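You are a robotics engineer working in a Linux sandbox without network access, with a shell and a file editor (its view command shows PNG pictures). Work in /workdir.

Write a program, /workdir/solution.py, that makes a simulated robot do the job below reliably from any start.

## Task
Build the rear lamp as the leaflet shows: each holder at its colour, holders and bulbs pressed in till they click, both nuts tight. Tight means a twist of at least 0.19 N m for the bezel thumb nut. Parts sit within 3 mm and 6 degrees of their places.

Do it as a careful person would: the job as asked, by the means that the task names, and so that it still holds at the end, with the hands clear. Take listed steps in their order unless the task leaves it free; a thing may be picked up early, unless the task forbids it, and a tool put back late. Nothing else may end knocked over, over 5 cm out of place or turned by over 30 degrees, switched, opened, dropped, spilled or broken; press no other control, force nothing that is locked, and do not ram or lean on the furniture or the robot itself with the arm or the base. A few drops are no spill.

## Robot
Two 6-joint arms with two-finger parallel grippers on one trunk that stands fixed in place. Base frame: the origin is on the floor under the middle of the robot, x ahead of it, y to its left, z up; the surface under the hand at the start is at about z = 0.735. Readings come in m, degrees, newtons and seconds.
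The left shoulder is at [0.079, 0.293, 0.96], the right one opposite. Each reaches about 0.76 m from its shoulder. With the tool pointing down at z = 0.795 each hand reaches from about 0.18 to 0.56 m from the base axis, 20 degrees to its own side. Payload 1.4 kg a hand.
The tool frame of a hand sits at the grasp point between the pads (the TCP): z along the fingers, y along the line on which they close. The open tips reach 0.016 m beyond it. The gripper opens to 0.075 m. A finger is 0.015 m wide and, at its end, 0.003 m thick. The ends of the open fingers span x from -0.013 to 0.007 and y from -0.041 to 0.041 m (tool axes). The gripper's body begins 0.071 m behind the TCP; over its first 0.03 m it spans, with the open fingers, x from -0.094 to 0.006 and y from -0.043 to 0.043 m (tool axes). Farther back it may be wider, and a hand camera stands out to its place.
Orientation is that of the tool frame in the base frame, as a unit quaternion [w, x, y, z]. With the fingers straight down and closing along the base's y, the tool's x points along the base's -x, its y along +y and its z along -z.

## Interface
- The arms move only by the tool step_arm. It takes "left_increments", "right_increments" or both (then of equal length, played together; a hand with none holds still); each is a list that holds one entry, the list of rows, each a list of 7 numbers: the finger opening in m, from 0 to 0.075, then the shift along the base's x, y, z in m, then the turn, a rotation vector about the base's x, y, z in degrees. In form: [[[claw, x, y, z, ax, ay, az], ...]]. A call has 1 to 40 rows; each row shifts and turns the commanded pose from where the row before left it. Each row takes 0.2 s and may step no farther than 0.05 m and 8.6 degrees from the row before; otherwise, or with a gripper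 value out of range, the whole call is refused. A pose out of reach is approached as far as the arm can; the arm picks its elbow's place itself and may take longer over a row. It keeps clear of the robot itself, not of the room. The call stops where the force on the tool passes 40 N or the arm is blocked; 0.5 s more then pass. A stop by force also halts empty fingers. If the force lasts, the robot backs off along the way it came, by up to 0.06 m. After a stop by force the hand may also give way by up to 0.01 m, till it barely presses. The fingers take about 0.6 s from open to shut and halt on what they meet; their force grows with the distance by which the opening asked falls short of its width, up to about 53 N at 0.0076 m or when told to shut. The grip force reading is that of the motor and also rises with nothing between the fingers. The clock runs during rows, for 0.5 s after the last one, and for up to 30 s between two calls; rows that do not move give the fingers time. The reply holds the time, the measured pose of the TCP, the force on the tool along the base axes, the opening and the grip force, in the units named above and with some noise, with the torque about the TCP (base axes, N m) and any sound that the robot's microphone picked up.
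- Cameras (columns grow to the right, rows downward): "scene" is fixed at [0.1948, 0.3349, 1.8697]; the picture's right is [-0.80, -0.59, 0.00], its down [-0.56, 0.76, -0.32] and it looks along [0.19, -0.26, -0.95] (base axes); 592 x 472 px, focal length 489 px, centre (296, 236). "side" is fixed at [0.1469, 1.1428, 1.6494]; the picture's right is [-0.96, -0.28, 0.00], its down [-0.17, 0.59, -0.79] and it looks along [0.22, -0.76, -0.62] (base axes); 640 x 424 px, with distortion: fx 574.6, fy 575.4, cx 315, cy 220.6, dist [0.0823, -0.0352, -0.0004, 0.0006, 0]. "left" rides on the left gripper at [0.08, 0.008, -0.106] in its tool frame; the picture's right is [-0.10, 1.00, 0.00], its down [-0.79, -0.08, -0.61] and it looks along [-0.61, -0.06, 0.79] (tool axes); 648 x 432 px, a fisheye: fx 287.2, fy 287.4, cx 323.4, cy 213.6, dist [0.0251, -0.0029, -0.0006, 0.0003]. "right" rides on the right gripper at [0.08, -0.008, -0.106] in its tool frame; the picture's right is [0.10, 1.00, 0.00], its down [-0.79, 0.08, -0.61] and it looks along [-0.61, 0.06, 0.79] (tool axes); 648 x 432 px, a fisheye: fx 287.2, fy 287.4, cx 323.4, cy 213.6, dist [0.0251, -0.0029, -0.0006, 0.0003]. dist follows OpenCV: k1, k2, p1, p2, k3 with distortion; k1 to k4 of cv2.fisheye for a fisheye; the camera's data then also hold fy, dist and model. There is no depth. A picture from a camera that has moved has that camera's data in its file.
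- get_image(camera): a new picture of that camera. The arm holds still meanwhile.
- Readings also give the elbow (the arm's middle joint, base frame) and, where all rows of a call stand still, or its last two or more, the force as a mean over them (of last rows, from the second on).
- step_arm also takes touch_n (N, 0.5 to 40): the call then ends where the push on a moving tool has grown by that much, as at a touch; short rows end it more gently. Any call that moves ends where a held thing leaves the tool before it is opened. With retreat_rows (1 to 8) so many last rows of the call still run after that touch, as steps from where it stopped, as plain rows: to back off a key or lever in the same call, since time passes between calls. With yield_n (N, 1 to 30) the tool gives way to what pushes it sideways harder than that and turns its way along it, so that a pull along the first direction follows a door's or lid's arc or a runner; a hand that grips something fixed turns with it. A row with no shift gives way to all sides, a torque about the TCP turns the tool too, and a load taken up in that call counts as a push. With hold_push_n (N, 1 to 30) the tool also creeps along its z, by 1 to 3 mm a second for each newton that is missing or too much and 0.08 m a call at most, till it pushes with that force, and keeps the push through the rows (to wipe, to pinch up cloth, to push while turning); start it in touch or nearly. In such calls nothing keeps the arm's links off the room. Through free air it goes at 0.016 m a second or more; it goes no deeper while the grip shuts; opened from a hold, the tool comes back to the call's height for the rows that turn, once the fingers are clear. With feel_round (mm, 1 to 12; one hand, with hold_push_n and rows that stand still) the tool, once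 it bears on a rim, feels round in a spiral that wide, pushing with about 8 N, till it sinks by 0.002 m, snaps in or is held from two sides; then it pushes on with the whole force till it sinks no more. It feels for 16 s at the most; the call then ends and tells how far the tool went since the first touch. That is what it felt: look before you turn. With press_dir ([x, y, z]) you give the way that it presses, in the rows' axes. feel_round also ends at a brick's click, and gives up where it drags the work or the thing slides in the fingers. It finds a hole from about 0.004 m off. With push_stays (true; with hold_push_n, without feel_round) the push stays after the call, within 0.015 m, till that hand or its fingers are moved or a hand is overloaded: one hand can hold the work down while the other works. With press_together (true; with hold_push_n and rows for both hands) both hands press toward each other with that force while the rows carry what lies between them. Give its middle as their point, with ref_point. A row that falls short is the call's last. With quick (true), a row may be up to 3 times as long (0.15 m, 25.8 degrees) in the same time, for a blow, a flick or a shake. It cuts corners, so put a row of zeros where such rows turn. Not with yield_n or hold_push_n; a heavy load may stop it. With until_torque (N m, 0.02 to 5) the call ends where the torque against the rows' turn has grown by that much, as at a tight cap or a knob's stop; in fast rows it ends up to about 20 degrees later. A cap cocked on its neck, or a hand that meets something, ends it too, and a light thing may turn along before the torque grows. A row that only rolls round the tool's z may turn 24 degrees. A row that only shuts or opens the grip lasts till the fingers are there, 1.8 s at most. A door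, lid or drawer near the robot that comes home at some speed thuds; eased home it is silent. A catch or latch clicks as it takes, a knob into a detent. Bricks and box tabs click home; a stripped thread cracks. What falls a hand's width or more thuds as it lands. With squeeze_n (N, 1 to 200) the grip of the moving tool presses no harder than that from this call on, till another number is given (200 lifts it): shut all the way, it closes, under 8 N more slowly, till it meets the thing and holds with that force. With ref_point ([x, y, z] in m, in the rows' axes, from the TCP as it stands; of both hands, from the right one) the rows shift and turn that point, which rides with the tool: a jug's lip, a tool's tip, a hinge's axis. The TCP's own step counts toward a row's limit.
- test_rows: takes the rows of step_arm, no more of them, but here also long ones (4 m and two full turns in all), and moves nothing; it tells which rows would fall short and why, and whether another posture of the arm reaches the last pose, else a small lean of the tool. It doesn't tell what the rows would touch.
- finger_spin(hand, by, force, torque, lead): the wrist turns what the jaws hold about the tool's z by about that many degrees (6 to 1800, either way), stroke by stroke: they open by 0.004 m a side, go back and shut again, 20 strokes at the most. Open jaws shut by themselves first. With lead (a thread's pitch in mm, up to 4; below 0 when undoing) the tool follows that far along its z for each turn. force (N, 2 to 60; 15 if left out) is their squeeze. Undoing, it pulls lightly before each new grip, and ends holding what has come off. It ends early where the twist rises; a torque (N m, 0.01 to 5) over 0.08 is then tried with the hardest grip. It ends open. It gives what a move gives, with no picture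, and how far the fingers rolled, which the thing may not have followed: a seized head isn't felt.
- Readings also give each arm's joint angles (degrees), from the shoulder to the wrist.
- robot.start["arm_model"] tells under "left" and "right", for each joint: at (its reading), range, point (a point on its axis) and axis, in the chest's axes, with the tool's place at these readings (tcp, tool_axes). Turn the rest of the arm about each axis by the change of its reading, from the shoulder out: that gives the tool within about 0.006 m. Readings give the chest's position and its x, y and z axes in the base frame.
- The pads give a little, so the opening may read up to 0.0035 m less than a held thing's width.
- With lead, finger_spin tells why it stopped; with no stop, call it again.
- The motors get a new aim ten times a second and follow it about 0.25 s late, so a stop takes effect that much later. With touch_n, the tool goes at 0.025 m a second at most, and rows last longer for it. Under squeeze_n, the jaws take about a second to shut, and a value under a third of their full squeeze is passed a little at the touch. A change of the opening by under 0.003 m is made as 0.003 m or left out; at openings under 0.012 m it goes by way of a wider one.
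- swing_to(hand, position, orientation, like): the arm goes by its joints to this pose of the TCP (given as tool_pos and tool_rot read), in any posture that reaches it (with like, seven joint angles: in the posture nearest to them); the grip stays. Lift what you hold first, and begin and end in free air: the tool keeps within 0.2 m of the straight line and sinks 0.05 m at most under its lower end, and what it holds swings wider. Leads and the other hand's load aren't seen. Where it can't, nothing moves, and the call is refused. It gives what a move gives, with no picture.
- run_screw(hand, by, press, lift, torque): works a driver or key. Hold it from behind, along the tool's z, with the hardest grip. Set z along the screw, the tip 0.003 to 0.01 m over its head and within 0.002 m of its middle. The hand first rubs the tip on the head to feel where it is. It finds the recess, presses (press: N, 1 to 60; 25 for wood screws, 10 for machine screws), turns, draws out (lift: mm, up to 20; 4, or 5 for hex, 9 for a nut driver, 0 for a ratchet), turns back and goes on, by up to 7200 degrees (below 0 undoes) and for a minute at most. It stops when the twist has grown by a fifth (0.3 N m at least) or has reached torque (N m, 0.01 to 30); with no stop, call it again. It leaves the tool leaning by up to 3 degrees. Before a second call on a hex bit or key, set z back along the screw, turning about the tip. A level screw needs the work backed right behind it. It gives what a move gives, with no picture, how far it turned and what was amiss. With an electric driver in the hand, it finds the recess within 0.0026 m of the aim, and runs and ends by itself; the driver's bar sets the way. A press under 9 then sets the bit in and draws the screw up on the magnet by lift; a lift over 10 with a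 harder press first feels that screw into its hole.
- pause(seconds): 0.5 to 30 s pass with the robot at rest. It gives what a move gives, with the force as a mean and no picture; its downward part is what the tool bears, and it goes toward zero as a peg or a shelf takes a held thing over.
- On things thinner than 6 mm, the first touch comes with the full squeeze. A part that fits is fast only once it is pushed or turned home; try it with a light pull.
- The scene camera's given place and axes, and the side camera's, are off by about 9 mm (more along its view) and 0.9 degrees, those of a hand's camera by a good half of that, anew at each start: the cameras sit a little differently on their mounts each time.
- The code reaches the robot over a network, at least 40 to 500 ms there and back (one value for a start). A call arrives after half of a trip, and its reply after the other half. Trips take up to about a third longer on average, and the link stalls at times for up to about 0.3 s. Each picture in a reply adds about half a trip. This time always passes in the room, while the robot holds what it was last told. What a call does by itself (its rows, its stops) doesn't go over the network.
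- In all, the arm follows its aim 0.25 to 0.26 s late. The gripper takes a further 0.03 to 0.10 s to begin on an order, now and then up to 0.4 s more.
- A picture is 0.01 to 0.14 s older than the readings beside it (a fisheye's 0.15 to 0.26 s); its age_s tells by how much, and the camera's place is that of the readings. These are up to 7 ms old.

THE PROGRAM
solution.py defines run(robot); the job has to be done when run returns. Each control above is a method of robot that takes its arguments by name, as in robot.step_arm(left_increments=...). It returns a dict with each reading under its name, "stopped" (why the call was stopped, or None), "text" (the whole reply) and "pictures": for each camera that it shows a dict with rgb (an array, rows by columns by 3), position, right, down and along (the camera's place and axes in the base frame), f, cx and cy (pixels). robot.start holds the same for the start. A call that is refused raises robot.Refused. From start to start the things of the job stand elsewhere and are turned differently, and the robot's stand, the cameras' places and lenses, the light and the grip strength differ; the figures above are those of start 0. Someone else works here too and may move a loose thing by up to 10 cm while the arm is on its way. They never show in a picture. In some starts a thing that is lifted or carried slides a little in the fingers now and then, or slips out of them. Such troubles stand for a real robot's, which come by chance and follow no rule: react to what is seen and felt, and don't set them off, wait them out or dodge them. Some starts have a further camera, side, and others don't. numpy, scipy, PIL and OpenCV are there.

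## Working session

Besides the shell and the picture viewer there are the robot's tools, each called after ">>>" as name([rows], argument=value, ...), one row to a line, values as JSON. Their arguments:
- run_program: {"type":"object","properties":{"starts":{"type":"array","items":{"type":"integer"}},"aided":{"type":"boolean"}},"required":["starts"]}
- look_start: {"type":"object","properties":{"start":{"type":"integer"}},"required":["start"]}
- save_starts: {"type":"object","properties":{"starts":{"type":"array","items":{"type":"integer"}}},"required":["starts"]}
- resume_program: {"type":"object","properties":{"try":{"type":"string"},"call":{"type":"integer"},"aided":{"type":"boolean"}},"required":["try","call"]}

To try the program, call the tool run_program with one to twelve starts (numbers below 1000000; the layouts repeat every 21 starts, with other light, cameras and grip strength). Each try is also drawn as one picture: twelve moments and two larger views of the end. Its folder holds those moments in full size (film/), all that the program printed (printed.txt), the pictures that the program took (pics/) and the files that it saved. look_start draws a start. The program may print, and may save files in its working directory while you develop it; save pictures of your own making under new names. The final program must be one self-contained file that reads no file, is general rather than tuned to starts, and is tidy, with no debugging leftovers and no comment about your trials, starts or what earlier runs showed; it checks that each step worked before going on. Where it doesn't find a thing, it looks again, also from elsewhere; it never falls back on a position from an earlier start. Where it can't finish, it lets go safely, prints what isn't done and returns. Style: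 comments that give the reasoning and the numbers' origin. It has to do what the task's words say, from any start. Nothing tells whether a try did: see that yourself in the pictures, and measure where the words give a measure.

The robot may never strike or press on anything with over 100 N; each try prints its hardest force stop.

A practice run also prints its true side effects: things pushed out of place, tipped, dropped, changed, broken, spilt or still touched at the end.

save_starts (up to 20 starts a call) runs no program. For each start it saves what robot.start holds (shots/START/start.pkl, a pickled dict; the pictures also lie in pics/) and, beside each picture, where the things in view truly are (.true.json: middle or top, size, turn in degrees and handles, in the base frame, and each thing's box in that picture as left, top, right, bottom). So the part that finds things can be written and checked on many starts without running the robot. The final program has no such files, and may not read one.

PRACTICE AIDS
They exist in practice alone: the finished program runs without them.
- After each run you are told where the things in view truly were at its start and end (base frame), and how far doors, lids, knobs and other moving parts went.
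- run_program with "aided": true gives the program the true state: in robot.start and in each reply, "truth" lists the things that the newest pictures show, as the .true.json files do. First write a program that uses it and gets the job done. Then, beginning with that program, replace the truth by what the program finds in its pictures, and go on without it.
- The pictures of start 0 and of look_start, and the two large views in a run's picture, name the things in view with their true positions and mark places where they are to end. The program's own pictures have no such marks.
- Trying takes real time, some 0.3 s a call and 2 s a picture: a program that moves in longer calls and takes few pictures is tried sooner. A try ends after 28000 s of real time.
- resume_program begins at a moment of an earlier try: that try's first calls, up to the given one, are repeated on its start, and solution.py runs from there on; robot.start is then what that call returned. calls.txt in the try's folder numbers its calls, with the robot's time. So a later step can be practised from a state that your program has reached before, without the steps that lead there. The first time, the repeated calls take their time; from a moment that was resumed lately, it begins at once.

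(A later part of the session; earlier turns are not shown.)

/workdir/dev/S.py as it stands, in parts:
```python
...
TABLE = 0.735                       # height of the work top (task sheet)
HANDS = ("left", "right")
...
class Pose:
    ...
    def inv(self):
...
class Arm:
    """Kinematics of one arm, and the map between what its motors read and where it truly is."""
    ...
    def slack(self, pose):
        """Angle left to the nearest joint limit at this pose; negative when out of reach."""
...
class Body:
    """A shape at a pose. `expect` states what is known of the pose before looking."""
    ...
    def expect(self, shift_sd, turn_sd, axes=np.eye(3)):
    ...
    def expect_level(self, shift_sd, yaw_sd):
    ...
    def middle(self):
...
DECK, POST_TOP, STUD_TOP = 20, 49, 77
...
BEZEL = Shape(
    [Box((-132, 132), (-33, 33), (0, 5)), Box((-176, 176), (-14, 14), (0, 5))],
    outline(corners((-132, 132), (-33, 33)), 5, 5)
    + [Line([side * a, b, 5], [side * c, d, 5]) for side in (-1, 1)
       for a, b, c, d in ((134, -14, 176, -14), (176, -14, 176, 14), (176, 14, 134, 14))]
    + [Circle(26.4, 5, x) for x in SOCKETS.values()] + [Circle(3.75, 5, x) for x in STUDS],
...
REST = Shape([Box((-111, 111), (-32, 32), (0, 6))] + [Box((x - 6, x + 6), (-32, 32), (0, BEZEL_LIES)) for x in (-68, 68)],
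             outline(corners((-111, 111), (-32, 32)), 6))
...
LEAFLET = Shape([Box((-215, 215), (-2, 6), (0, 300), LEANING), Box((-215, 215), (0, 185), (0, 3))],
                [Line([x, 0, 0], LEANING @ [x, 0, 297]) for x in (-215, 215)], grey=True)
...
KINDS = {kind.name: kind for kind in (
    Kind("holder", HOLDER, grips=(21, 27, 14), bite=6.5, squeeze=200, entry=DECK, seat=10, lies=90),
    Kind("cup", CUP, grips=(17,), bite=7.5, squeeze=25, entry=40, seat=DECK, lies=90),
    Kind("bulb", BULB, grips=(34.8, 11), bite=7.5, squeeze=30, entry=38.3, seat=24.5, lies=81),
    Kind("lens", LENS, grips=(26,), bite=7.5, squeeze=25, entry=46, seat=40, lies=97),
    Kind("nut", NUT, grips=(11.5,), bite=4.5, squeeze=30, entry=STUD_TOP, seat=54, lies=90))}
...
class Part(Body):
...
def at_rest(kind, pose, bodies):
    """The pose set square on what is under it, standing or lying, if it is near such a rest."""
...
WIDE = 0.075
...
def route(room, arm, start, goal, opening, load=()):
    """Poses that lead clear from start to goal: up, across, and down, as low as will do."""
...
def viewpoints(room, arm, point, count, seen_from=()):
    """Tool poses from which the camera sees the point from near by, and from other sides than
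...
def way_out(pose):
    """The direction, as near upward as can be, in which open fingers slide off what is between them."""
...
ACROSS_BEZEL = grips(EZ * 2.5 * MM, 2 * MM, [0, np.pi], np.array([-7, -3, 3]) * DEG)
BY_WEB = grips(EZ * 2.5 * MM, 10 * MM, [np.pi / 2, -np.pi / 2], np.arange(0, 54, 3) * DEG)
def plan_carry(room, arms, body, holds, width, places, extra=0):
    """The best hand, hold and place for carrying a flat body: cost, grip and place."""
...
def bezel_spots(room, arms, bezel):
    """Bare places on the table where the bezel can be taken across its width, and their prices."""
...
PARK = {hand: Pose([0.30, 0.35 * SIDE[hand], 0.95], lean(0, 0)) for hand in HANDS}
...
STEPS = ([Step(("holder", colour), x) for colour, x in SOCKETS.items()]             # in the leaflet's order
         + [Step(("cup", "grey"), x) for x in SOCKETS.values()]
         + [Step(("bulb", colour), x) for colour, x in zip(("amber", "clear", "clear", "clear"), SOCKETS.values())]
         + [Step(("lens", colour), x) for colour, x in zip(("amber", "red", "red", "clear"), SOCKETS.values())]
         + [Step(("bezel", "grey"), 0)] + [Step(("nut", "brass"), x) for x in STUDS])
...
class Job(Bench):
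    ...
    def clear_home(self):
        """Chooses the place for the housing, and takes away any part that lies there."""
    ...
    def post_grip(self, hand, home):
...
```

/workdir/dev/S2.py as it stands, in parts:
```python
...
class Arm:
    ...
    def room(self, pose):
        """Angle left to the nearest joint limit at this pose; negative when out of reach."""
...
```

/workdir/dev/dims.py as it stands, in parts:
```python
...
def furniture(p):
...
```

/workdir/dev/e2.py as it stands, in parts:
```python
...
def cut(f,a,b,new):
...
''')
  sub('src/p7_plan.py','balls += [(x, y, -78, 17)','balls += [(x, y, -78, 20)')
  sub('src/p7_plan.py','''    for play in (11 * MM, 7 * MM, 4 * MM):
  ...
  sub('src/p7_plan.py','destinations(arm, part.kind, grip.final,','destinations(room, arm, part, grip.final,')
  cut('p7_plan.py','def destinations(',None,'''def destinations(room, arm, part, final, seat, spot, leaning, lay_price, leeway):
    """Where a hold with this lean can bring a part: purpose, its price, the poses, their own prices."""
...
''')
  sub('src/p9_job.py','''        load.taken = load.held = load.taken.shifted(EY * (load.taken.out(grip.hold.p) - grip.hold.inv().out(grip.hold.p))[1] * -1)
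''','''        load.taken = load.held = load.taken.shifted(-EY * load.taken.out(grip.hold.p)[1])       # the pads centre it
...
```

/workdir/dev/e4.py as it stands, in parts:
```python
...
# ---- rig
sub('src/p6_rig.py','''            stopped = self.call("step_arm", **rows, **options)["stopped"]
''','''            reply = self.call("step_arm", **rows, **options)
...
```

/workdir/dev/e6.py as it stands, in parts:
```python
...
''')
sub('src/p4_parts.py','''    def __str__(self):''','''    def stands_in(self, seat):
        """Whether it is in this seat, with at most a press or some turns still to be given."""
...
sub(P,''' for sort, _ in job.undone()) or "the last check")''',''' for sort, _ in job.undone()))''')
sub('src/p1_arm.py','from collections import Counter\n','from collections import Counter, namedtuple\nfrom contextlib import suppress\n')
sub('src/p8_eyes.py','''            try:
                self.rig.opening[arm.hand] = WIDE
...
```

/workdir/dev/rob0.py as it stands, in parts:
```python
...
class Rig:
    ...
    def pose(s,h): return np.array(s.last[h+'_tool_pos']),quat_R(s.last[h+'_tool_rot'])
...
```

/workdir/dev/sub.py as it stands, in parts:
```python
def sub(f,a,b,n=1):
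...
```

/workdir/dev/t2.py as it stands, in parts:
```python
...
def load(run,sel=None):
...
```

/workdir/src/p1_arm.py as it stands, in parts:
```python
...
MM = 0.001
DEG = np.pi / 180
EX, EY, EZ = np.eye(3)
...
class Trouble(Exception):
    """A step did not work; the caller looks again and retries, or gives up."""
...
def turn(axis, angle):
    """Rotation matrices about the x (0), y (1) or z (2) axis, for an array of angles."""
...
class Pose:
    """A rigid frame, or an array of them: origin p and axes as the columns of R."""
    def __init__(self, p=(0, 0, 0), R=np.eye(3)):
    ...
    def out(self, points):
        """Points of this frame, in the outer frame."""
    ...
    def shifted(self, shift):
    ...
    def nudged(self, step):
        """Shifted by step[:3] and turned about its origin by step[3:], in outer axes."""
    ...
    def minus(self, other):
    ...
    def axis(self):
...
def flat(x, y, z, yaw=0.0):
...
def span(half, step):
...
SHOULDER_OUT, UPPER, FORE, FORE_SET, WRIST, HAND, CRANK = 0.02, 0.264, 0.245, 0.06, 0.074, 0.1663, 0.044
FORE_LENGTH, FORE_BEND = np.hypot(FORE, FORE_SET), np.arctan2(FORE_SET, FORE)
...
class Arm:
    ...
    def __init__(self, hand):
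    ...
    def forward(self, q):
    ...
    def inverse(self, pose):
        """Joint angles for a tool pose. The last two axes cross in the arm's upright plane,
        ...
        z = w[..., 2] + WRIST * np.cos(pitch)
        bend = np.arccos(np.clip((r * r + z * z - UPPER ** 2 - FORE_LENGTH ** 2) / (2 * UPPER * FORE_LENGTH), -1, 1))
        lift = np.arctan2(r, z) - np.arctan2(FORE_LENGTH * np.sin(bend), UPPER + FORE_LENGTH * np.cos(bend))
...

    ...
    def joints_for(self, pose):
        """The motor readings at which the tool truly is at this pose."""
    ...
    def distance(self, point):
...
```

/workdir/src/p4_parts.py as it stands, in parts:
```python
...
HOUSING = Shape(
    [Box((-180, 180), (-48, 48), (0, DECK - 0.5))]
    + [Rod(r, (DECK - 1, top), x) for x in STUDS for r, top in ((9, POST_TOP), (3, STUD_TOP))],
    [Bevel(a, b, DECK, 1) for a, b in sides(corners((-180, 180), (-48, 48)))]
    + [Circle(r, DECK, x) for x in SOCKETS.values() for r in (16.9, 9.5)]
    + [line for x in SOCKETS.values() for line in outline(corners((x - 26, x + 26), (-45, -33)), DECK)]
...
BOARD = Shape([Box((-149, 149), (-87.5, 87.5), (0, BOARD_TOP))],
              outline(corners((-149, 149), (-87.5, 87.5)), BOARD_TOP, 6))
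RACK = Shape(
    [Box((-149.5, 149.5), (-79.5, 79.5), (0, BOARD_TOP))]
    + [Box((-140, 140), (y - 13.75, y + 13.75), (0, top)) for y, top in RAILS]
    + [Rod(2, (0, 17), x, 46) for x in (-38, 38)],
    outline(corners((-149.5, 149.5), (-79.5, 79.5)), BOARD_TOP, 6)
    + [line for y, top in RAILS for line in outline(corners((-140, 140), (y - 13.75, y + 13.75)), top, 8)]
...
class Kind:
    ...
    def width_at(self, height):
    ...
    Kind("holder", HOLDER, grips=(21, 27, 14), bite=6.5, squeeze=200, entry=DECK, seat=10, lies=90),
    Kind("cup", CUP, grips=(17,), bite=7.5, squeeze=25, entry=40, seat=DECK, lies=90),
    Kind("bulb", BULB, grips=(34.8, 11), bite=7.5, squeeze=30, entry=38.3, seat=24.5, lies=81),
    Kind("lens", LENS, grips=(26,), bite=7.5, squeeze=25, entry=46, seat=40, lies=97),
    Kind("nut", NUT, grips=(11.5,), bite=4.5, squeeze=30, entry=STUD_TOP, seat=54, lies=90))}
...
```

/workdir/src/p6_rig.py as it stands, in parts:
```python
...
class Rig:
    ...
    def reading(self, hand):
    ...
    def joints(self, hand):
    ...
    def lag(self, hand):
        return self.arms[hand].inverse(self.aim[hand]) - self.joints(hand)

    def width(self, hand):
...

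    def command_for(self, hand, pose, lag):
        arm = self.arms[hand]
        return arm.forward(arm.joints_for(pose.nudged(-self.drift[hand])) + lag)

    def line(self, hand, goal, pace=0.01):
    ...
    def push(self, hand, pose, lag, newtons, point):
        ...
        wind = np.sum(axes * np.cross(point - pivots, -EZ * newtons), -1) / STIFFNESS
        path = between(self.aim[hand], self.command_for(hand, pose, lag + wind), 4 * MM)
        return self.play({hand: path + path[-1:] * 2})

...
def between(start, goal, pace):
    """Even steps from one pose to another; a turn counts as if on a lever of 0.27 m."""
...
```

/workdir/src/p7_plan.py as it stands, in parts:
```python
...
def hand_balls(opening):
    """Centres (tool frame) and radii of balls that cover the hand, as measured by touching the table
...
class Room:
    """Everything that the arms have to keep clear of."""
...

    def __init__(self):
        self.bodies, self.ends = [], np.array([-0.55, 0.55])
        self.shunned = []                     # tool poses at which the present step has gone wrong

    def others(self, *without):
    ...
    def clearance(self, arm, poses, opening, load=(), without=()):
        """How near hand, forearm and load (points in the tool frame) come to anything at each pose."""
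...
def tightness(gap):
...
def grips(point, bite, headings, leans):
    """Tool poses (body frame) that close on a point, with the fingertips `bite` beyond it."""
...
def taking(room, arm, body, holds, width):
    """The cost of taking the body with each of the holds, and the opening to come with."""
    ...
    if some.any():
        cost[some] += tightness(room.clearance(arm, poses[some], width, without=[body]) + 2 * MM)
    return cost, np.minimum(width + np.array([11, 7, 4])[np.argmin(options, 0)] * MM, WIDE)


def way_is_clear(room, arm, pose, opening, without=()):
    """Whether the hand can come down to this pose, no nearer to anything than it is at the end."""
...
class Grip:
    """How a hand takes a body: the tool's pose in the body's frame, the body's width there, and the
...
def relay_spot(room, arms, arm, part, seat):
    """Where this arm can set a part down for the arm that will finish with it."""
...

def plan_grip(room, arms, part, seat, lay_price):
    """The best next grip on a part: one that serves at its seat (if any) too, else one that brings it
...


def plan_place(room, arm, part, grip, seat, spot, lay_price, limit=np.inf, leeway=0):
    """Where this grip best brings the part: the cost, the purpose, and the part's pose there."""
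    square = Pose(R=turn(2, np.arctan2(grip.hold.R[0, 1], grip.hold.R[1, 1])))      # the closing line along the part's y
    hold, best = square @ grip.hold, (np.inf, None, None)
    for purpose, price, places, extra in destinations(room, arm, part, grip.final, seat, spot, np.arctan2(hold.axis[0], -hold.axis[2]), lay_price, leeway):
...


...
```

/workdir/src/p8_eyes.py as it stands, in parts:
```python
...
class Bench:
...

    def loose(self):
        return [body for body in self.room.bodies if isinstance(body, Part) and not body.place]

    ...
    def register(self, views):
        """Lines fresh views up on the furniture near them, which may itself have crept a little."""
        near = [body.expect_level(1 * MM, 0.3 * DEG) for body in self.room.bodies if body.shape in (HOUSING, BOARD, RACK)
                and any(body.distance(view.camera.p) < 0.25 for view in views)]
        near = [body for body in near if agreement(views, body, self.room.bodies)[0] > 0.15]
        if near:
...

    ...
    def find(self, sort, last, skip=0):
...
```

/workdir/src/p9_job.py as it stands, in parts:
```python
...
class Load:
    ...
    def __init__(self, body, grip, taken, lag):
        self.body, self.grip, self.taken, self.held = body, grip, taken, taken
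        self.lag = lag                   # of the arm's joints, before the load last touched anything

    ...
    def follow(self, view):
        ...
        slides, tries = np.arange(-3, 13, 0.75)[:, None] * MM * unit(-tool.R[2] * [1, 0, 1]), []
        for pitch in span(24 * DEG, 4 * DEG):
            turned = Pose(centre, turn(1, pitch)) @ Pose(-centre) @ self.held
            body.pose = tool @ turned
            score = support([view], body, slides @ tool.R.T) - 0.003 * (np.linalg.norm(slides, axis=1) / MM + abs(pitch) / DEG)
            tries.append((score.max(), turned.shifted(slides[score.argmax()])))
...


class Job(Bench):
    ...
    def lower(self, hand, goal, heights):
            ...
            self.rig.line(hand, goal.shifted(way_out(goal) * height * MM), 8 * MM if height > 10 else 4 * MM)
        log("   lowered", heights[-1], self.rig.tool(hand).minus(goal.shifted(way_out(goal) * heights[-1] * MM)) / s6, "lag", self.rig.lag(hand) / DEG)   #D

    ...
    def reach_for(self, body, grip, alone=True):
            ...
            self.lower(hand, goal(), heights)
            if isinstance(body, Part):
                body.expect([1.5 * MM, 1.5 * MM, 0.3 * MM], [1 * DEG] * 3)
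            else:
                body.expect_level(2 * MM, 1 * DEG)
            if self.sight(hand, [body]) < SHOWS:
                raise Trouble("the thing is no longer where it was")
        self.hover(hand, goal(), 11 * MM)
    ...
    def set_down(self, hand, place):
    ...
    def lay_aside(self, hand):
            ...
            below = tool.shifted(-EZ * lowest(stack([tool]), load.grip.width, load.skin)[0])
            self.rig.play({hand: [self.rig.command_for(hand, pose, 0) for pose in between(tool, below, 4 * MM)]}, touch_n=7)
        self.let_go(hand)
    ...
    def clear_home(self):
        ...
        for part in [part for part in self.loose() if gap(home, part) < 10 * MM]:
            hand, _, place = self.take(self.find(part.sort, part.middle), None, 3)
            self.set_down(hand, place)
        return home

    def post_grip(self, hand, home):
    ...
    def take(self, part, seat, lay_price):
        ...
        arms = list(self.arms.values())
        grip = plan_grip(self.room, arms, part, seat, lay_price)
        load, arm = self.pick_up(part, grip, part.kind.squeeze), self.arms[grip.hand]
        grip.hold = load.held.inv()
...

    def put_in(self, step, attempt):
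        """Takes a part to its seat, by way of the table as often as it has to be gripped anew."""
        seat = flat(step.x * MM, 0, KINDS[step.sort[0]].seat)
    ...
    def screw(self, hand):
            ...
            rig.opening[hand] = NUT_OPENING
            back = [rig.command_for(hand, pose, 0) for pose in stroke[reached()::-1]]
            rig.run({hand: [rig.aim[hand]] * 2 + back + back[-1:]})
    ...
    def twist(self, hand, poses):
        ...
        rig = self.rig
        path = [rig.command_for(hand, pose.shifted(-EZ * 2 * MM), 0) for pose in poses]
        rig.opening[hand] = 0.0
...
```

```bash
cd /workdir && grep -h "grip \|shut\|SLID\|TROUBLE\|purpose" runs/029_start*/out.txt | cut -c1-150 | head -120; cat dev/x4.py | head -60
```

```text
[193] shut 17.40 of 18.00 55.90 [ 1.05 -2.14 -0.89 -0.06  0.28 -0.15]
[195] shut 17.40 of 18.00 56.10 [-0.62  0.57 -1.37 -0.06  0.35  0.12]
[225] grip right cost 7.95 tilt 5.02 opening 33.80
[237] shut 21.60 of 22.80 56.40 [-0.64 -0.09 -2.38  0.18 -0.08 -0.14]
[239] SLID? 0.79 0.87 [-0.25  0.09 -2.48  0.06  3.45  0.5 ]
[239] purpose lay
[254] grip right cost 5.16 tilt 30.08 opening 33.80
[268] shut 21.60 of 22.80 56.00 [-0.    0.25  0.33 -0.17  0.08  0.11]
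[270] purpose stand
[272] SLID? 0.92 0.83 [-1.62  0.02  0.1  -0.14 -8.83  0.2 ]
[285] grip right cost 0.00 tilt 0.09 opening 33.80
[296] shut 21.60 of 22.80 56.30 [-0.43  0.08 -1.01  0.11  0.17 -0.18]
[298] purpose home
[301] SLID? 0.50 0.33 [ 1.27 -0.1   0.19  0.22  3.14 -0.01]
[324] grip right cost 6.17 tilt 25.09 opening 33.80
[336] shut 21.60 of 22.80 56.30 [ 1.54  0.68 -0.22  0.11 -0.39 -0.09]
[338] SLID? 0.91 0.81 [ -1.12   0.14   1.37  -0.22 -10.29   0.38]
[338] purpose stand
[340] SLID? 0.74 0.64 [ -3.16   0.3    2.46  -0.3  -12.96   0.46]
[353] grip right cost 0.00 tilt 0.16 opening 33.80
[364] shut 21.30 of 22.80 56.00 [-0.4   0.43  0.38  0.02 -0.17 -0.  ]
[366] purpose home
[392] grip right cost 10.40 tilt 22.31 opening 33.80
[405] shut 21.60 of 22.80 56.20 [ 0.6  -0.3  -0.64 -0.07 -0.16  0.  ]
[407] purpose lay
[409] SLID? 0.83 0.84 [-0.17  0.01 -1.32  0.04  3.45  0.08]
[422] grip right cost 4.88 tilt 34.94 opening 33.80
[434] shut 21.60 of 22.80 56.10 [ 0.51 -0.07 -0.81  0.03  0.27  0.2 ]
[436] purpose stand
[451] grip right cost 0.00 tilt 0.19 opening 33.80
[461] shut 21.90 of 22.80 55.40 [-0.93  0.02 -0.88 -0.1  -0.05 -0.02]
[463] purpose home
[492] grip right cost 0.00 tilt 0.03 opening 33.80
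[504] shut 21.90 of 22.80 56.00 [-0.73  1.06 -0.72  0.15 -0.07  0.09]
[506] purpose home
[511] SLID? 0.48 0.34 [ 4.79 -0.22  1.79 -0.05 13.79  0.  ]
[546] grip left cost 0.00 tilt 0.22 opening 61.40
[556] shut 49.80 of 50.40 22.40 [-0.93  0.49 -2.01  0.11  0.12  0.23]
[558] purpose home
[581] grip left cost 0.00 tilt 0.09 opening 61.40
[593] shut 49.80 of 50.40 21.70 [-1.46 -0.49 -1.68 -0.14  0.33 -0.03]
[595] purpose home
[621] TROUBLE the fingers cannot get at the grey cup
[664] TROUBLE the fingers cannot get at the grey cup
[707] grip left cost 0.00 tilt 0.02 opening 61.40
[718] shut 49.80 of 50.40 21.10 [ 1.55  0.43  4.88  0.13 -0.49 -0.24]
[720] SLID? 0.39 0.79 [-1.34  0.07 -4.02 -0.37 -4.15 -0.01]
[720] SLID
[720] purpose home
[723] SLID? 0.49 0.81 [ 1.1  -0.02  2.68  0.13  1.16  0.01]
[723] SLID
[746] TROUBLE the fingers cannot get at the grey cup
[789] TROUBLE the fingers cannot get at the grey cup
[832] TROUBLE the fingers cannot get at the grey cup
[875] TROUBLE the fingers cannot get at the grey cup
[918] TROUBLE the fingers cannot get at the grey cup
[959] TROUBLE the fingers cannot get at the grey cup
[1000] TROUBLE the fingers cannot get at the grey cup
[183] shut 17.40 of 18.00 53.60 [ 0.84 -0.03  0.92 -0.28 -0.04  0.21]
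[185] shut 17.40 of 18.00 53.60 [ 0.05 -0.03 -0.9   0.03 -0.01 -0.27]
[215] grip right cost 7.92 tilt 41.41 opening 33.80
[228] shut 21.70 of 22.80 54.00 [-1.11  0.45 -1.22  0.29  0.25  0.12]
[230] purpose stand
[232] SLID? 0.96 0.61 [ -3.61  -0.01   2.25  -0.08 -12.67   0.11]
[245] grip right cost 0.00 tilt 0.08 opening 33.80
[256] shut 21.70 of 22.80 54.00 [ 0.32 -0.02 -0.18  0.16 -0.24 -0.13]
[258] purpose home
[263] SLID? 0.55 0.43 [ 1.08 -0.07 -1.04  0.01  1.79  0.  ]
[282] grip right cost 0.00 tilt 0.02 opening 33.80
[296] shut 21.70 of 22.80 53.90 [-0.47  0.39 -0.7   0.12  0.09  0.08]
[298] purpose home
[321] grip right cost 5.42 tilt 49.97 opening 33.80
[334] shut 21.70 of 22.80 54.00 [-1.17  1.58 -1.07  0.31  0.24  0.19]
[336] SLID? 0.74 0.84 [-1.24  0.03 -1.16  0.12 -3.07  0.1 ]
[336] purpose stand
[338] SLID? 0.65 0.76 [-3.42 -0.12  2.99 -0.18 -2.37 -0.09]
[351] grip right cost 0.00 tilt 0.10 opening 33.80
[362] shut 21.70 of 22.80 54.10 [ 0.01 -0.45 -0.32 -0.12 -0.22  0.02]
[364] SLID? 0.57 0.56 [ 0.55 -0.18  0.41  0.44  0.1   0.  ]
[364] purpose home
[387] grip right cost 0.00 tilt 0.04 opening 33.80
[397] shut 21.70 of 22.80 54.60 [-0.14 -0.32 -0.81 -0.04 -0.08  0.25]
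[399] purpose home
[402] SLID? 0.33 0.78 [ 0.05  0.07  2.74 -0.38 -0.63 -0.  ]
[402] SLID
[439] grip left cost 0.00 tilt 0.23 opening 61.40
[453] shut 49.90 of 50.40 20.80 [-0.9   0.56 -1.83  0.21  0.14  0.32]
[455] purpose home
[478] grip left cost 0.00 tilt 0.10 opening 61.40
[488] shut 50.20 of 50.40 26.50 [-0.04 -0.02  0.48 -0.15  0.06  0.04]
[490] purpose home
[516] grip left cost 0.00 tilt 0.12 opening 61.40
[529] shut 49.90 of 50.40 21.10 [-0.73 -0.29 -1.9  -0.23 -0.14 -0.14]
[531] SLID? 0.41 0.80 [-0.67 -0.06 -1.56  0.13 -0.03 -0.  ]
[531] SLID
[531] purpose home
[555] grip left cost 0.16 tilt 18.04 opening 61.40
[569] shut 49.90 of 50.40 21.20 [-0.39  0.37 -0.06  0.02  0.01 -0.07]
[571] SLID? 0.47 0.80 [-0.94 -0.51 -1.76  1.42 -0.14  0.  ]
[571] SLID
[571] purpose home
[611] grip right cost 0.00 tilt 0.08 opening 35.00
[623] shut 23.90 of 24.00 26.80 [-0.4   0.45 -0.42 -0.18  0.07 -0.1 ]
[625] SLID? 0.22 0.44 [-0.43  0.56 -3.51 -0.93 -1.04 -0.01]
[625] purpose home
[628] SLID? 0.42 0.40 [ -9.49  -0.09  -4.4    0.14 -16.2    0.02]
[630] SLID? 0.37 0.77 [ -9.64   0.22  -5.13  -0.72 -16.81  -0.11]
[630] SLID
[703] TROUBLE the amber bulb does not go in
[765] grip right cost 3.59 tilt 20.97 opening 35.00
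[776] shut 23.20 of 24.00 27.30 [ 1.08 -0.77  0.57 -0.04  0.04  0.14]
[778] SLID? 0.59 0.61 [-1.65 -0.55  2.87  0.27 -4.65 -0.42]
[778] purpose loose
[802] shut 24.20 of 24.00 26.80 [ 0.44 -0.39  0.04  0.16 -0.16 -0.  ]
[817] grip right cost 0.00 tilt 0.04 opening 35.00
[827] shut 23.90 of 24.00 26.80 [-1.13 -0.25 -3.14 -0.22  0.14  0.09]
[829] purpose home
[832] SLID? 0.36 0.40 [ -6.59   0.02  -3.09   0.23 -12.44   0.03]
[855] grip right cost 17.12 tilt 9.91 opening 18.80
[866] TROUBLE the hand has met something on its way down
from prep import *
for s in range(106+int(sys.argv[1]),127,2):
    d=load(s);V=d['V'];B=d['B'];off=np.r_[(B[0].pose.p-d['T'][0]['centre'])[:2],0];find_parts.log=[]
    V=[v for v in V if v.q[2]>35*DEG and not (v.arm.hand=='right' and V.index(v)>41 and agreement([v],B[2])[0]<0.4)];ends=find_table_ends(V)
    import S;S.ALL=[];c0=S.candidates
    def c(*a):
        r=c0(*a);S.ALL+=[p for m,p in r];return r
    S.candidates=c;F=find_parts(V,STOCK,B,DEPTHS,ends+[0.02,-0.02]);S.candidates=c0
    o=[]
    for so in STOCK:
        tr=[p.merit for p in F if p.sort==so];fa=[(q.merit,q) for q in S.ALL if q.sort==so and not any(q.crowds(f) for f in F)]
        fa=max(fa,key=lambda x:x[0]) if fa else (0,None)
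        o.append(f"{so[1][:2]}{so[0][0]} {min(tr+[9]):.2f}/{fa[0]:.2f}"+('H' if fa[1] and B[0].distance(fa[1].middle)<0.025 else ''))
    miss=[t['name'] for t in d['T'][1:] if 'bezel' not in t['name'] and min(np.linalg.norm(p.middle-off-t['centre']) for p in F)>0.012]
    print(s,len(F),' '.join(o),miss,flush=True)
    pickle.dump(dict(B=[(b.pose.p,b.pose.R) for b in B],F=[(p.sort,p.pose.p,p.pose.R) for p in F],ends=ends,err={v.arm.hand:v.arm.error for v in V}),open(f'/workdir/tmp/layout/{s%21}.pkl','wb'))
```

```bash
cd /workdir && grep -h "lowered\|carry\|hover" runs/029_start2/out.txt | cut -c1-150 | sed -n '1,30p;200,260p'
```

```text
[161]    lowered 42 [-0.09 -0.4   1.65 -0.13  0.02 -0.32] lag [ 0.25  0.95 -0.68  0.33  0.08 -0.24]
[163]    lowered 22 [ 0.86 -0.52  0.56  0.13  0.22 -0.11] lag [ 0.25  0.28  0.7  -0.63  0.09 -0.13]
[169]    hover 0 [ 1.04 -0.15  1.74]
[171]    lowered 0 [-0.09  0.33  1.43 -0.13  0.02  0.24] lag [ 0.1   0.7  -0.48  0.13  0.07 -0.19]
[173]    lowered 42 [ 2.24  0.17  1.11  0.07 -0.55 -0.02] lag [-0.07  0.43  0.15  0.05  0.09  0.02]
[175]    lowered 22 [ 0.79  0.2  -0.77 -0.02  0.24 -0.04] lag [-0.09  0.01  0.61 -0.2   0.1   0.09]
[179]    hover 0.50 [-0.23  0.09 -0.66]
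[181]    lowered 0 [ 0.03 -0.41 -0.38  0.03  0.22 -0.27] lag [-0.08  0.18  0.43 -0.25  0.01  0.13]
[186] carry [array([ -3.35,  -1.01, -18.22]), array([ -4.67,  -1.39, -13.27])] [0.0174, 0.0174]
[187] carry [array([-0.86, -2.01, -6.97]), array([ 1.96, -2.41, -7.25])] [0.017, 0.0174]
[188] carry [array([-0.55, -1.79, -1.76]), array([ 2.09, -1.86, -3.11])] [0.017, 0.0174]
[189] carry [array([-0.25, -2.5 ,  5.36]), array([ 3.5 , -1.23,  0.01])] [0.017, 0.0174]
[217]    lowered 42 [-2.56  0.95 -1.02  0.23  0.24 -0.34] lag [-0.44  0.33 -0.5   0.98  0.37  0.6 ]
[219]    lowered 22 [-0.42 -1.37 -0.57  0.19  0.15 -0.32] lag [-0.14  0.14 -0.42  0.9   0.31  0.65]
[224]    hover 0 [0.53 0.02 0.41]
[226]    lowered 0 [-1.54  0.96 -1.15  0.1   0.24  0.16] lag [-0.34  0.11 -0.17  0.46 -0.14  0.6 ]
[235]    lowered -1 [ 1.15 -0.24  0.07 -0.14 -0.14  0.09] lag [-0.19 -0.18  0.28  0.05 -0.18 -0.04]
[247]    lowered 42 [ 1.55 -0.11  2.22 -0.25 -0.34  0.05] lag [-0.23 -0.38  0.74 -0.32 -0.19  0.46]
[249]    lowered 22 [ 0.48 -0.43  0.88 -0.2  -0.18 -0.12] lag [-0.25 -0.2   0.71 -0.19 -0.05  0.6 ]
[252]    hover 1 [-0.13  0.13  0.5 ]
[254]    lowered 0 [ 0.72  0.27  0.14  0.24 -0.16 -0.13] lag [-0.46 -0.26  0.6  -0.19  0.08  0.42]
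[260]    lowered 0 [ 0.31 -0.47 -1.    0.05 -0.   -0.01] lag [ 0.25  0.11  0.13  0.29  0.07 -0.24]
[262]    lowered 0 [ 1.41  0.74  0.57 -0.29 -0.22 -0.17] lag [ 0.21 -0.21  0.94 -0.29  0.42 -0.04]
[265]    hover 1 [-0.14 -0.53 -0.12]
[284]    lowered 42 [-0.    0.6   1.72 -0.31 -0.15 -0.08] lag [-0.21 -0.19  0.52  0.06 -0.33  0.39]
[286]    lowered 22 [ 0.99  0.31  0.18  0.28 -0.15  0.08] lag [-0.17 -0.25  0.74 -0.02 -0.64  0.27]
[292]    hover 0 [0.62 0.13 0.54]
[294]    lowered 0 [-1.37  0.99 -0.9   0.12  0.09  0.08] lag [-0.21 -0.02  0.06  0.45 -0.14  0.04]
[300]    lowered 0 [ 1.17  0.65  1.66 -0.27  0.09 -0.14] lag [ 0.2  -0.26  0.56 -0.11  0.17 -0.17]
[302]    lowered 0 [-0.27  0.77  0.35  0.14  0.31  0.05] lag [ 0.24 -0.36  0.87 -0.32 -0.17 -0.26]
```

```bash
cd /workdir/dev && cat > e40.py <<'EOF'
from e2 import *
sub('src/p6_rig.py','''        return self.arms[hand].inverse(self.aim[hand]) - self.joints(hand)
''','''        return self.aim[hand].minus(self.reading(hand))
''')
sub('src/p6_rig.py','''    def command_for(self, hand, pose, lag):
        arm = self.arms[hand]
        return arm.forward(arm.joints_for(pose.nudged(-self.drift[hand])) + lag)
''','''    def command_for(self, hand, pose, lag=np.zeros(6), wind=0):
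        """The command, kept within the arm's reach, under which a lagging tool comes to this pose."""
        arm = self.arms[hand]
        command = arm.forward(arm.joints_for(pose.nudged(-self.drift[hand])) + wind).nudged(lag)
        return arm.forward(arm.inverse(command))
''')
sub('src/p6_rig.py','self.command_for(hand, pose, lag + wind)','self.command_for(hand, pose, lag, wind)')
sub('src/p1_arm.py','(2 * UPPER * FORE_LENGTH), -1, 1))','(2 * UPPER * FORE_LENGTH), -1, 0.999))')
sub('src/p9_job.py','"lag", self.rig.lag(hand) / DEG)','"lag", self.rig.lag(hand) / s6)')
sub('src/p9_job.py','self.rig.command_for(hand, pose, 0) for pose in between(tool, below','self.rig.command_for(hand, pose) for pose in between(tool, below')
sub('src/p9_job.py','back = [rig.command_for(hand, pose, 0) for','back = [rig.command_for(hand, pose) for')
sub('src/p9_job.py','pose.shifted(-EZ * 2 * MM), 0) for pose in poses]','pose.shifted(-EZ * 2 * MM)) for pose in poses]')
sub('src/p9_job.py',"# of the arm's joints, before the load last touched anything","# of the tool, before the load last touched anything")
# follow
sub('src/p9_job.py','for pitch in span(24 * DEG, 4 * DEG):','for pitch in span(8 * DEG, 4 * DEG):')
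sub('src/p9_job.py','- 0.003 * (np.linalg.norm(slides, axis=1) / MM + abs(pitch) / DEG)','- 0.003 * np.linalg.norm(slides, axis=1) / MM - 0.008 * abs(pitch) / DEG')
# sight with furniture
sub('src/p9_job.py','''            if isinstance(body, Part):
                body.expect([1.5 * MM, 1.5 * MM, 0.3 * MM], [1 * DEG] * 3)
            else:
                body.expect_level(2 * MM, 1 * DEG)
            if self.sight(hand, [body]) < SHOWS:
''','''            if isinstance(body, Part):           # the furniture round it keeps a small part's edges from being mistaken
                bodies = [body.expect([1 * MM, 1 * MM, 0.3 * MM], [1 * DEG] * 3)]
                bodies += [piece.expect_level(0.3 * MM, 0.1 * DEG) for piece in self.furniture() if piece.distance(body.middle) < 0.06]
            else:
                bodies = [body.expect_level(2 * MM, 1 * DEG)]
            if self.sight(hand, bodies) < SHOWS:
''')
sub('src/p8_eyes.py','''        near = [body.expect_level(1 * MM, 0.3 * DEG) for body in self.room.bodies if body.shape in (HOUSING, BOARD, RACK)
                and any(body.distance(view.camera.p) < 0.25 for view in views)]
''','''        near = [body.expect_level(1 * MM, 0.3 * DEG) for body in self.furniture() if any(body.distance(view.camera.p) < 0.25 for view in views)]
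''')
sub('src/p8_eyes.py','''    def loose(self):
''','''    def furniture(self):
        return [body for body in self.room.bodies if body.shape in (HOUSING, BOARD, RACK)]

    def loose(self):
''')
# grips
sub('src/p4_parts.py','grips=(17,), bite','grips=(17, 9), bite')
sub('src/p4_parts.py','grips=(26,), bite','grips=(26, 4.3), bite')
sub('src/p7_plan.py','''        cost[some] += tightness(room.clearance(arm, poses[some], width, without=[body]) + 2 * MM)
''','''        askew = body.shape.distance(holds[some].out(hand_balls(width + 2 * MM)[0])).min(-1) < 0      # on a wider part of it
        cost[some] += np.where(askew, np.inf, tightness(room.clearance(arm, poses[some], width, without=[body]) + 2 * MM))
''')
cut('src/p7_plan.py','def plan_grip(','def plan_place(','''LEANS = np.arange(-180, 180, 5) * DEG


def grip_styles(kind):
    """The ways to hold a part: their price, the holds, the width, and whether it can go home so.
    The last is by its two ends, for a part that has rolled against something."""
    for price, height, bite in [(0, kind.grips[0], kind.bite), (1, kind.grips[0], 3 * MM)] + [(1.5, z, 4.5 * MM) for z in kind.grips[1:]]:
        yield price, grips(EZ * height, bite, np.arange(0, 360, 10) * DEG, LEANS), kind.width_at(height), height == kind.grips[0]
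    yield 1.5, Pose(kind.middle, turn(1, -np.pi / 2)) @ grips(np.zeros(3), 4.5 * MM, [np.pi / 2, -np.pi / 2], LEANS), kind.length, False


def plan_grip(room, arms, part, seat, lay_price):
    """The cost of the best next grip on a part, and that grip: one that serves at its seat (if any) too,
    else one that brings it to a bare place on the table, standing if it can, to be taken anew."""
    least, best = np.inf, None
    part.pose = Pose(part.pose.p, turn(2, np.arctan2(*part.pose.axis[1::-1])) @ turn(1, np.arccos(np.clip(part.pose.axis[2], -1, 1))))
    for arm in sorted(arms, key=lambda arm: arm.distance(part.pose.p)):
        spot = relay_spot(room, arms, arm, part, seat)
        for price, holds, width, final in grip_styles(part.kind):
            if price >= least:
                continue
            cost, opening = taking(room, arm, part, holds, width)
            cost = (cost + price).reshape(-1, len(LEANS))
            for j in np.argsort(cost.min(0)):
                usable = [i * len(LEANS) + j for i in np.argsort(cost[:, j])[:4] if cost[i, j] < least]
                k = next((k for k in usable if way_is_clear(room, arm, part.pose @ holds[k], opening[k])), None)
                if k is not None:
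                    grip = Grip(arm.hand, holds[k], width, opening[k], final and bool(seat))
                    total = cost.flat[k] + plan_place(room, arm, part, grip, seat, spot, lay_price, least - cost.flat[k])[0]
                    if total < least:
                        least, best = total, grip
    if best: log("grip", part, best.hand, "cost", least, "tilt", np.arccos(-(part.pose @ best.hold).axis[2]) / DEG, "width", best.width / MM, "opening", best.opening / MM)   #D
    return least, best


def in_the_way(room, arms, part, seat, lay_price, cost):
    """A loose neighbour that is better taken away first, if the best grip beside it costs this much."""
    near = [body for body in room.others(part) if isinstance(body, Part) and not body.place and np.linalg.norm(body.middle - part.middle) < 0.22]
    least, grip = plan_grip(Room(room.others(*near), room.ends, room.shunned), arms, part, seat, lay_price) if near and cost > 7 else (np.inf, None)
    if least + 7 < cost:
        centres, radii = hand_balls(grip.opening)
        gap = lambda body: (body.distance((part.pose @ grip.hold).out(centres)) - radii).min()
        for body in sorted([body for body in near if gap(body) < 8 * MM], key=gap):
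            if least + plan_grip(room, arms, body, None, 3)[0] + 4 < cost:
                return body
    return None


''')
sub('src/p7_plan.py','''    square = Pose(R=turn(2, np.arctan2(grip.hold.R[0, 1], grip.hold.R[1, 1])))      # the closing line along the part's y
''','''    x, y, z = grip.hold.R[:, 1]
    square = Pose(R=turn(2, np.arctan2(x, y + z * z)))      # the closing line along the part's y, unless it is along its axis
''')
sub('src/p7_plan.py','''    def __init__(self):
        self.bodies, self.ends = [], np.array([-0.55, 0.55])
        self.shunned = []                     # tool poses at which the present step has gone wrong
''','''    def __init__(self, bodies=(), ends=(-0.55, 0.55), shunned=()):
        self.bodies, self.ends = list(bodies), np.array(ends)
        self.shunned = list(shunned)          # tool poses at which the present step has gone wrong
''')
sub('src/p9_job.py','''            hand, _, place = self.take(self.find(part.sort, part.middle), None, 3)
            self.set_down(hand, place)
        return home
''','''            self.clear_away(part)
        return home
''')
sub('src/p9_job.py','''        grip = plan_grip(self.room, arms, part, seat, lay_price)
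''','''        for _ in range(4):
            cost, grip = plan_grip(self.room, arms, part, seat, lay_price)
            neighbour = seat and in_the_way(self.room, arms, part, seat, lay_price, cost)
            if not neighbour:
                break
            self.clear_away(neighbour)
        if grip is None:
            raise Trouble(f"the fingers cannot get at the {part}")
''')
sub('src/p9_job.py','''    def put_in(self, step, attempt):
''','''    def clear_away(self, part):
        log("clearing away", part)   #D
        hand, _, place = self.take(self.find(part.sort, part.middle), None, 3)
        self.set_down(hand, place)

    def put_in(self, step, attempt):
''')
EOF
python3 e40.py; cd ..; cat tmp/x4a.out tmp/x4b.out | cut -c1-230; cat dev/build.py; sed -n 1,30p dev/prep.py; ls dev | tr '\n' ' '
```

```text
106 18 aml 0.91/0.30H rel 0.92/-0.01H cll 0.92/0.00 grc 0.86/0.38H orh 0.87/0.33H reh 0.92/0.40H blh 0.89/0.41H whh 1.00/0.50H brn 0.72/0.32H amb 0.73/0.34H clb 0.59/0.33H []
108 17 aml 0.86/0.00 rel 0.93/0.29H cll 0.89/0.00 grc 0.77/0.35H orh 0.86/0.30 reh 0.91/0.41H blh 0.95/0.44H whh 0.97/0.50H brn 0.77/0.36 amb 0.69/0.35H clb 0.51/0.48 ['reflector cup']
110 18 aml 0.91/0.30H rel 0.77/0.12 cll 0.84/0.00 grc 0.88/0.32H orh 0.87/0.39H reh 0.83/0.41H blh 0.90/0.47H whh 0.97/0.44H brn 0.84/0.23 amb 0.74/0.37H clb 0.62/0.32H []
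107 18 aml 0.92/0.29H rel 0.90/0.25 cll 0.95/0.00 grc 0.68/0.34H orh 0.84/0.35H reh 0.98/0.37H blh 0.90/0.43H whh 0.98/0.18 brn 0.82/0.29 amb 0.76/0.32H clb 0.55/0.33H []
109 18 aml 0.92/0.29H rel 0.97/0.23 cll 0.92/0.00 grc 0.82/0.36H orh 0.97/0.25 reh 0.92/0.42H blh 0.92/0.43H whh 0.99/0.17 brn 0.82/0.29 amb 0.73/0.29 clb 0.60/0.36H []
111 18 aml 0.93/0.28H rel 0.95/-0.07H cll 0.87/0.06H grc 0.84/0.31H orh 0.81/0.36H reh 0.91/0.23H blh 0.88/0.43H whh 0.98/0.16 brn 0.71/0.30H amb 0.68/0.32H clb 0.55/0.46H []
"""build.py -> dev/S.py (with #D lines);  build.py dev -> also solution.py with the #D lines;  build.py final -> solution.py without"""
import glob,sys,re
def source(): return ''.join(open(f).read() for f in sorted(glob.glob('/workdir/src/p*.py')))
if __name__=='__main__':
    s=source();open('/workdir/dev/S.py','w').write(s)
    if sys.argv[1:]==['dev']: open('/workdir/solution.py','w').write(s.rstrip()+'\n')
    if sys.argv[1:]==['final']: open('/workdir/solution.py','w').write(re.sub(r'\n{4,}','\n\n\n',''.join(l for l in s.splitlines(True) if not l.rstrip().endswith('#D'))).rstrip()+'\n')
from lab import *
import lab,glob,json
def load(s):
    d=pickle.load(open(f'/workdir/tmp/data/{s}.pkl','rb'))
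    for v in d['V']: v.rgb=cv2.imdecode(v.rgb,1);v.cache={}
    T=json.load(open(f'/workdir/shots/{s%21}/pics/000_scene.true.json'))['things'];d['T']=T
    d['B']=[Body(sh,b.pose) for sh,b in zip((HOUSING,BOARD,RACK,BEZEL,LEAFLET,REST),d['B'])]
    return d
if __name__=='__main__':
  lab.OUT=open('/dev/null','w')
  for f in sorted(glob.glob(f'/workdir/runs/{sys.argv[1]}_start*/state.pkl')):
    s=int(f.split('start')[1].split('/')[0]);d=pickle.load(open(f,'rb'));V=d['V'];g=d['g'];png=[v.rgb for v in V]
    for v in V: v.rgb=cv2.imdecode(v.rgb,1)
    t=time.time()
    try: B=furnish(g,V)
    except Trouble as e: print(s,e);continue
    T={t['name']:t for t in json.load(open(f'/workdir/shots/{s%21}/pics/000_scene.true.json'))['things']}
    print(s,round(time.time()-t),'res',(np.array([v.tool.minus(v.reckoned()) for v in V])/s6).std(0),[float(round(agreement(V[::3],b,B)[0],2)) for b in B],'dH',(B[0].pose.p-T['rear lamp housing']['centre'])[:2]*1000,'dZ',(B[3].pose.p-T['lamp bezel']['centre'])[:2]*1000,flush=True)
    for v,p in zip(V,png): v.rgb=p;v.cache={}
    pickle.dump(dict(g=g,V=V,B=B),open(f'/workdir/tmp/data/{s}.pkl','wb'))
L.sh S.py S2.py __pycache__ ba0.py ba1.py ba2.py build.py cam.py cat.py collect.py dbg.py dims.py dims2.py e1.py e2.py e3.py e4.py e40.py e5.py e6.py edge.py f0.py f1.py k0.py k1.py kin.py lab.py mos.py old_sift_calib.txt plan_survey.py prep.py rob0.py sub.py t1.py t10.py t2.py t3.py t4.py t5.py t6.py t7.py t8.py t9.py u0.py u1.py u10.py u2.py u3.py u4.py u5.py u6.py u7.py u8.py u9.py v1.py v2.py v3.py v4.py vw.py w1.py x1.py x10.py x2.py x3.py x4.py x5.py x6.py x7.py x8.py x9.py Traceback (most recent call last):
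  File "/workdir/dev/e40.py", line 54, in <module>
    cut('src/p7_plan.py','def plan_grip(','def plan_place(','''LEANS = np.arange(-180, 180, 5) * DEG
    ~~~^^^^^^^^^^^^^^^^^^^^^^^^^^^^^^^^^^^^^^^^^^^^^^^^^^^^^^^^^^^^^^^^^^^^^^^^^^^^^^^^^^^^^^^^^^^^^
    
    
    ...<45 lines>...
    
    
    ''')
    ^^^^
  File "/workdir/dev/e2.py", line 3, in cut
    f='/workdir/src/'+f;s=open(f).read();i=s.index(a);j=s.index(b,i) if b else len(s);open(f,'w').write(s[:i]+new+s[j:])
                          ~~~~^^^
FileNotFoundError: [Errno 2] No such file or directory: '/workdir/src/src/p7_plan.py'
```

```bash
cd /workdir/dev && python3 - <<'EOF'
s=open('e40.py').read()
i=s.index("cut('src/p7_plan.py'")
open('e41.py','w').write("from e2 import *\n"+s[i:].replace("cut('src/p7_plan.py'","cut('p7_plan.py'"))
EOF
python3 e41.py && python3 build.py && cat > y1.py <<'EOF'
"""offline plan-level test: y1.py layout[:seed] ..."""
import sys,pickle,time
import S,dbg
from S import *
S.log=lambda *a:None
def setup(l,seed):
    d=pickle.load(open(f'/workdir/tmp/layout/{l}.pkl','rb'))
    B=[Body(sh,Pose(*b)) for sh,b in zip((HOUSING,BOARD,RACK,BEZEL,LEAFLET,REST),d['B'])]
    F=[Part(so,Pose(p,R)) for so,p,R in d['F']]
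    arms={h:Arm(h) for h in HANDS}
    rng=np.random.default_rng(seed)
    for h in HANDS:
        arms[h].error=d['err'][h].copy()
        if seed: arms[h].error[:6]=pickle.load(open(f'/workdir/tmp/layout/{rng.choice(HAVE)}.pkl','rb'))['err'][rng.choice(HANDS)][:6]
    return Room(B+F,d['ends']),arms,B
import glob
HAVE=[int(f.split('/')[-1][:-4]) for f in glob.glob('/workdir/tmp/layout/*.pkl')]
def sim(l,seed):
    room,arms,B=setup(l,seed);A=list(arms.values());housing=B[0];out=[]
    job=Job.__new__(Job);job.room=room;job.arms=arms;job.housing=housing;job.bezel=B[3]
    def move(part,seat,lay_price,tag):
        for _ in range(4):
            cost,grip=plan_grip(room,A,part,seat,lay_price)
            n=seat and in_the_way(room,A,part,seat,lay_price,cost)
            if not n: break
            tag.append(f'[{cost:.0f} clear {n}');move(n,None,3,tag);tag.append(']')
        if grip is None: raise Trouble('no grip')
        arm=arms[grip.hand]
        _,purpose,place=plan_place(room,arm,part,grip,seat,relay_spot(room,A,arm,part,seat),lay_price)
        tag.append(f'{grip.hand[0]}{purpose}{cost:.0f}'+('' if abs(grip.width-part.kind.width)<1e-4 else f'w{grip.width*1000:.0f}'))
        g=part.pose@grip.hold;up=g.shifted(way_out(g)*55*MM)
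        route(room,arm,PARK[grip.hand],up,WIDE)
        room.bodies.remove(part);skin=grip.hold.inv().out(part.skin)
        lift=part.kind.entry-part.kind.seat+31*MM if purpose in('home','loose') else 35*MM
        try: route(room,arm,g.shifted(way_out(g)*45*MM),place.shifted(EZ*lift)@grip.hold,grip.width,skin)
        finally: room.bodies.append(part)
        part.pose=place
        if purpose=='stand': part.pose=at_rest(part.kind,place,[]) or flat(*place.p[:2],TABLE)
        return purpose
    job.clear_away=lambda part:move(part,None,3,out)
    home=job.clear_home()
    for h in HANDS: job.post_grip(h,home)
    housing.pose=home
    for step in STEPS:
        tag=[]
        try:
            if step.sort[0]=='bezel':
                bezel=B[3]
                for _ in range(2):
                    places=housing.pose@flat(0,0,POST_TOP*MM)@Pose(np.zeros((2,3)),turn(2,[0,np.pi]))
                    cost,grip,place=plan_carry(room,A,bezel,ACROSS_BEZEL,66*MM,places);tag.append(f'across{cost:.0f}');fin=cost<8
                    if not fin:
                        cost,grip,place=plan_carry(room,A,bezel,BY_WEB,18*MM,*bezel_spots(room,A,bezel));tag.append(f'web{cost:.0f}')
                    if grip is None: raise Trouble('no bezel grip')
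                    arm=arms[grip.hand];g=bezel.pose@grip.hold
                    route(room,arm,PARK[grip.hand],g.shifted(way_out(g)*55*MM),WIDE)
                    tag.append(f'slack{arm.slack(g.shifted(way_out(g)*55*MM))/DEG:.0f}')
                    room.bodies.remove(bezel)
                    try: route(room,arm,g.shifted(way_out(g)*45*MM),place.shifted(EZ*(59 if fin else 35)*MM)@grip.hold,grip.width,grip.hold.inv().out(bezel.skin))
                    finally: room.bodies.append(bezel)
                    bezel.pose=place
                    if fin: bezel.place=housing.pose.inv()@place;break
                else: raise Trouble('bezel not on')
            else:
                seat=housing.pose@flat(step.x*MM,0,KINDS[step.sort[0]].seat)
                known=sorted((p for p in job.loose() if p.sort==step.sort),key=lambda p:np.linalg.norm(p.middle-seat.p))
                if not known: out.append(f'({step.sort} missing)');continue
                part=known[0]
                if len(viewpoints(room,arms['left' if part.middle[1]>0 else 'right'],part.middle,4))<3: tag.append('FEWVIEWS')
                for lay_price in (7,15,30,60):
                    if move(part,seat,lay_price,tag) in('home','loose'): part.place=housing.pose.inv()@part.pose;break
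                else: raise Trouble('loop')
        except Trouble as e: tag.append(f'FAIL({e})')
        if len(tag)>1 or not tag[0].endswith(('home0','home1','home2')): out.append(step.sort[0]+':'+' '.join(tag))
    return out
if __name__=='__main__':
  for a in sys.argv[1:]:
    l,seed=(list(map(int,a.split(':')))+[0])[:2];t=time.time()
    try: o=sim(l,seed)
    except Trouble as e: o=[f'FAIL {e}']
    print(a,f'{time.time()-t:.0f}s',' | '.join(o),flush=True)
EOF
ls ../tmp/layout; timeout 550 python3 y1.py 1 2 3
```

```text
1.pkl
2.pkl
3.pkl
4.pkl
5.pkl
6.pkl
1 39s holder:rlay8 rstand5 rhome0 | holder:rstand6 rhome0 | holder:rlay10w30 rstand6 rhome0 | cup:[inf clear red lens lstand3 ] lhome3 | bulb:rlay25w45 rloose5 | bezel:acrossinf web2 slack8 across0 slack49 | nut:rstand9 lhome0
2 35s holder:rstand8 rhome0 | holder:rstand5 rhome0 | bulb:rloose9 | bulb:rlay10w15 rloose3 | bezel:across0 slack9 | nut:rstand3 lhome0
3 33s holder:rstand6 rhome0 | holder:rlay8 rstand5 rhome0 | (('cup', 'grey') missing) | bulb:rlay10 rloose3 | bulb:rloose8 | bezel:acrossinf web1 slack10 across0 slack42 | nut:rstand3 lhome0 | nut:rstand4 rhome0
```

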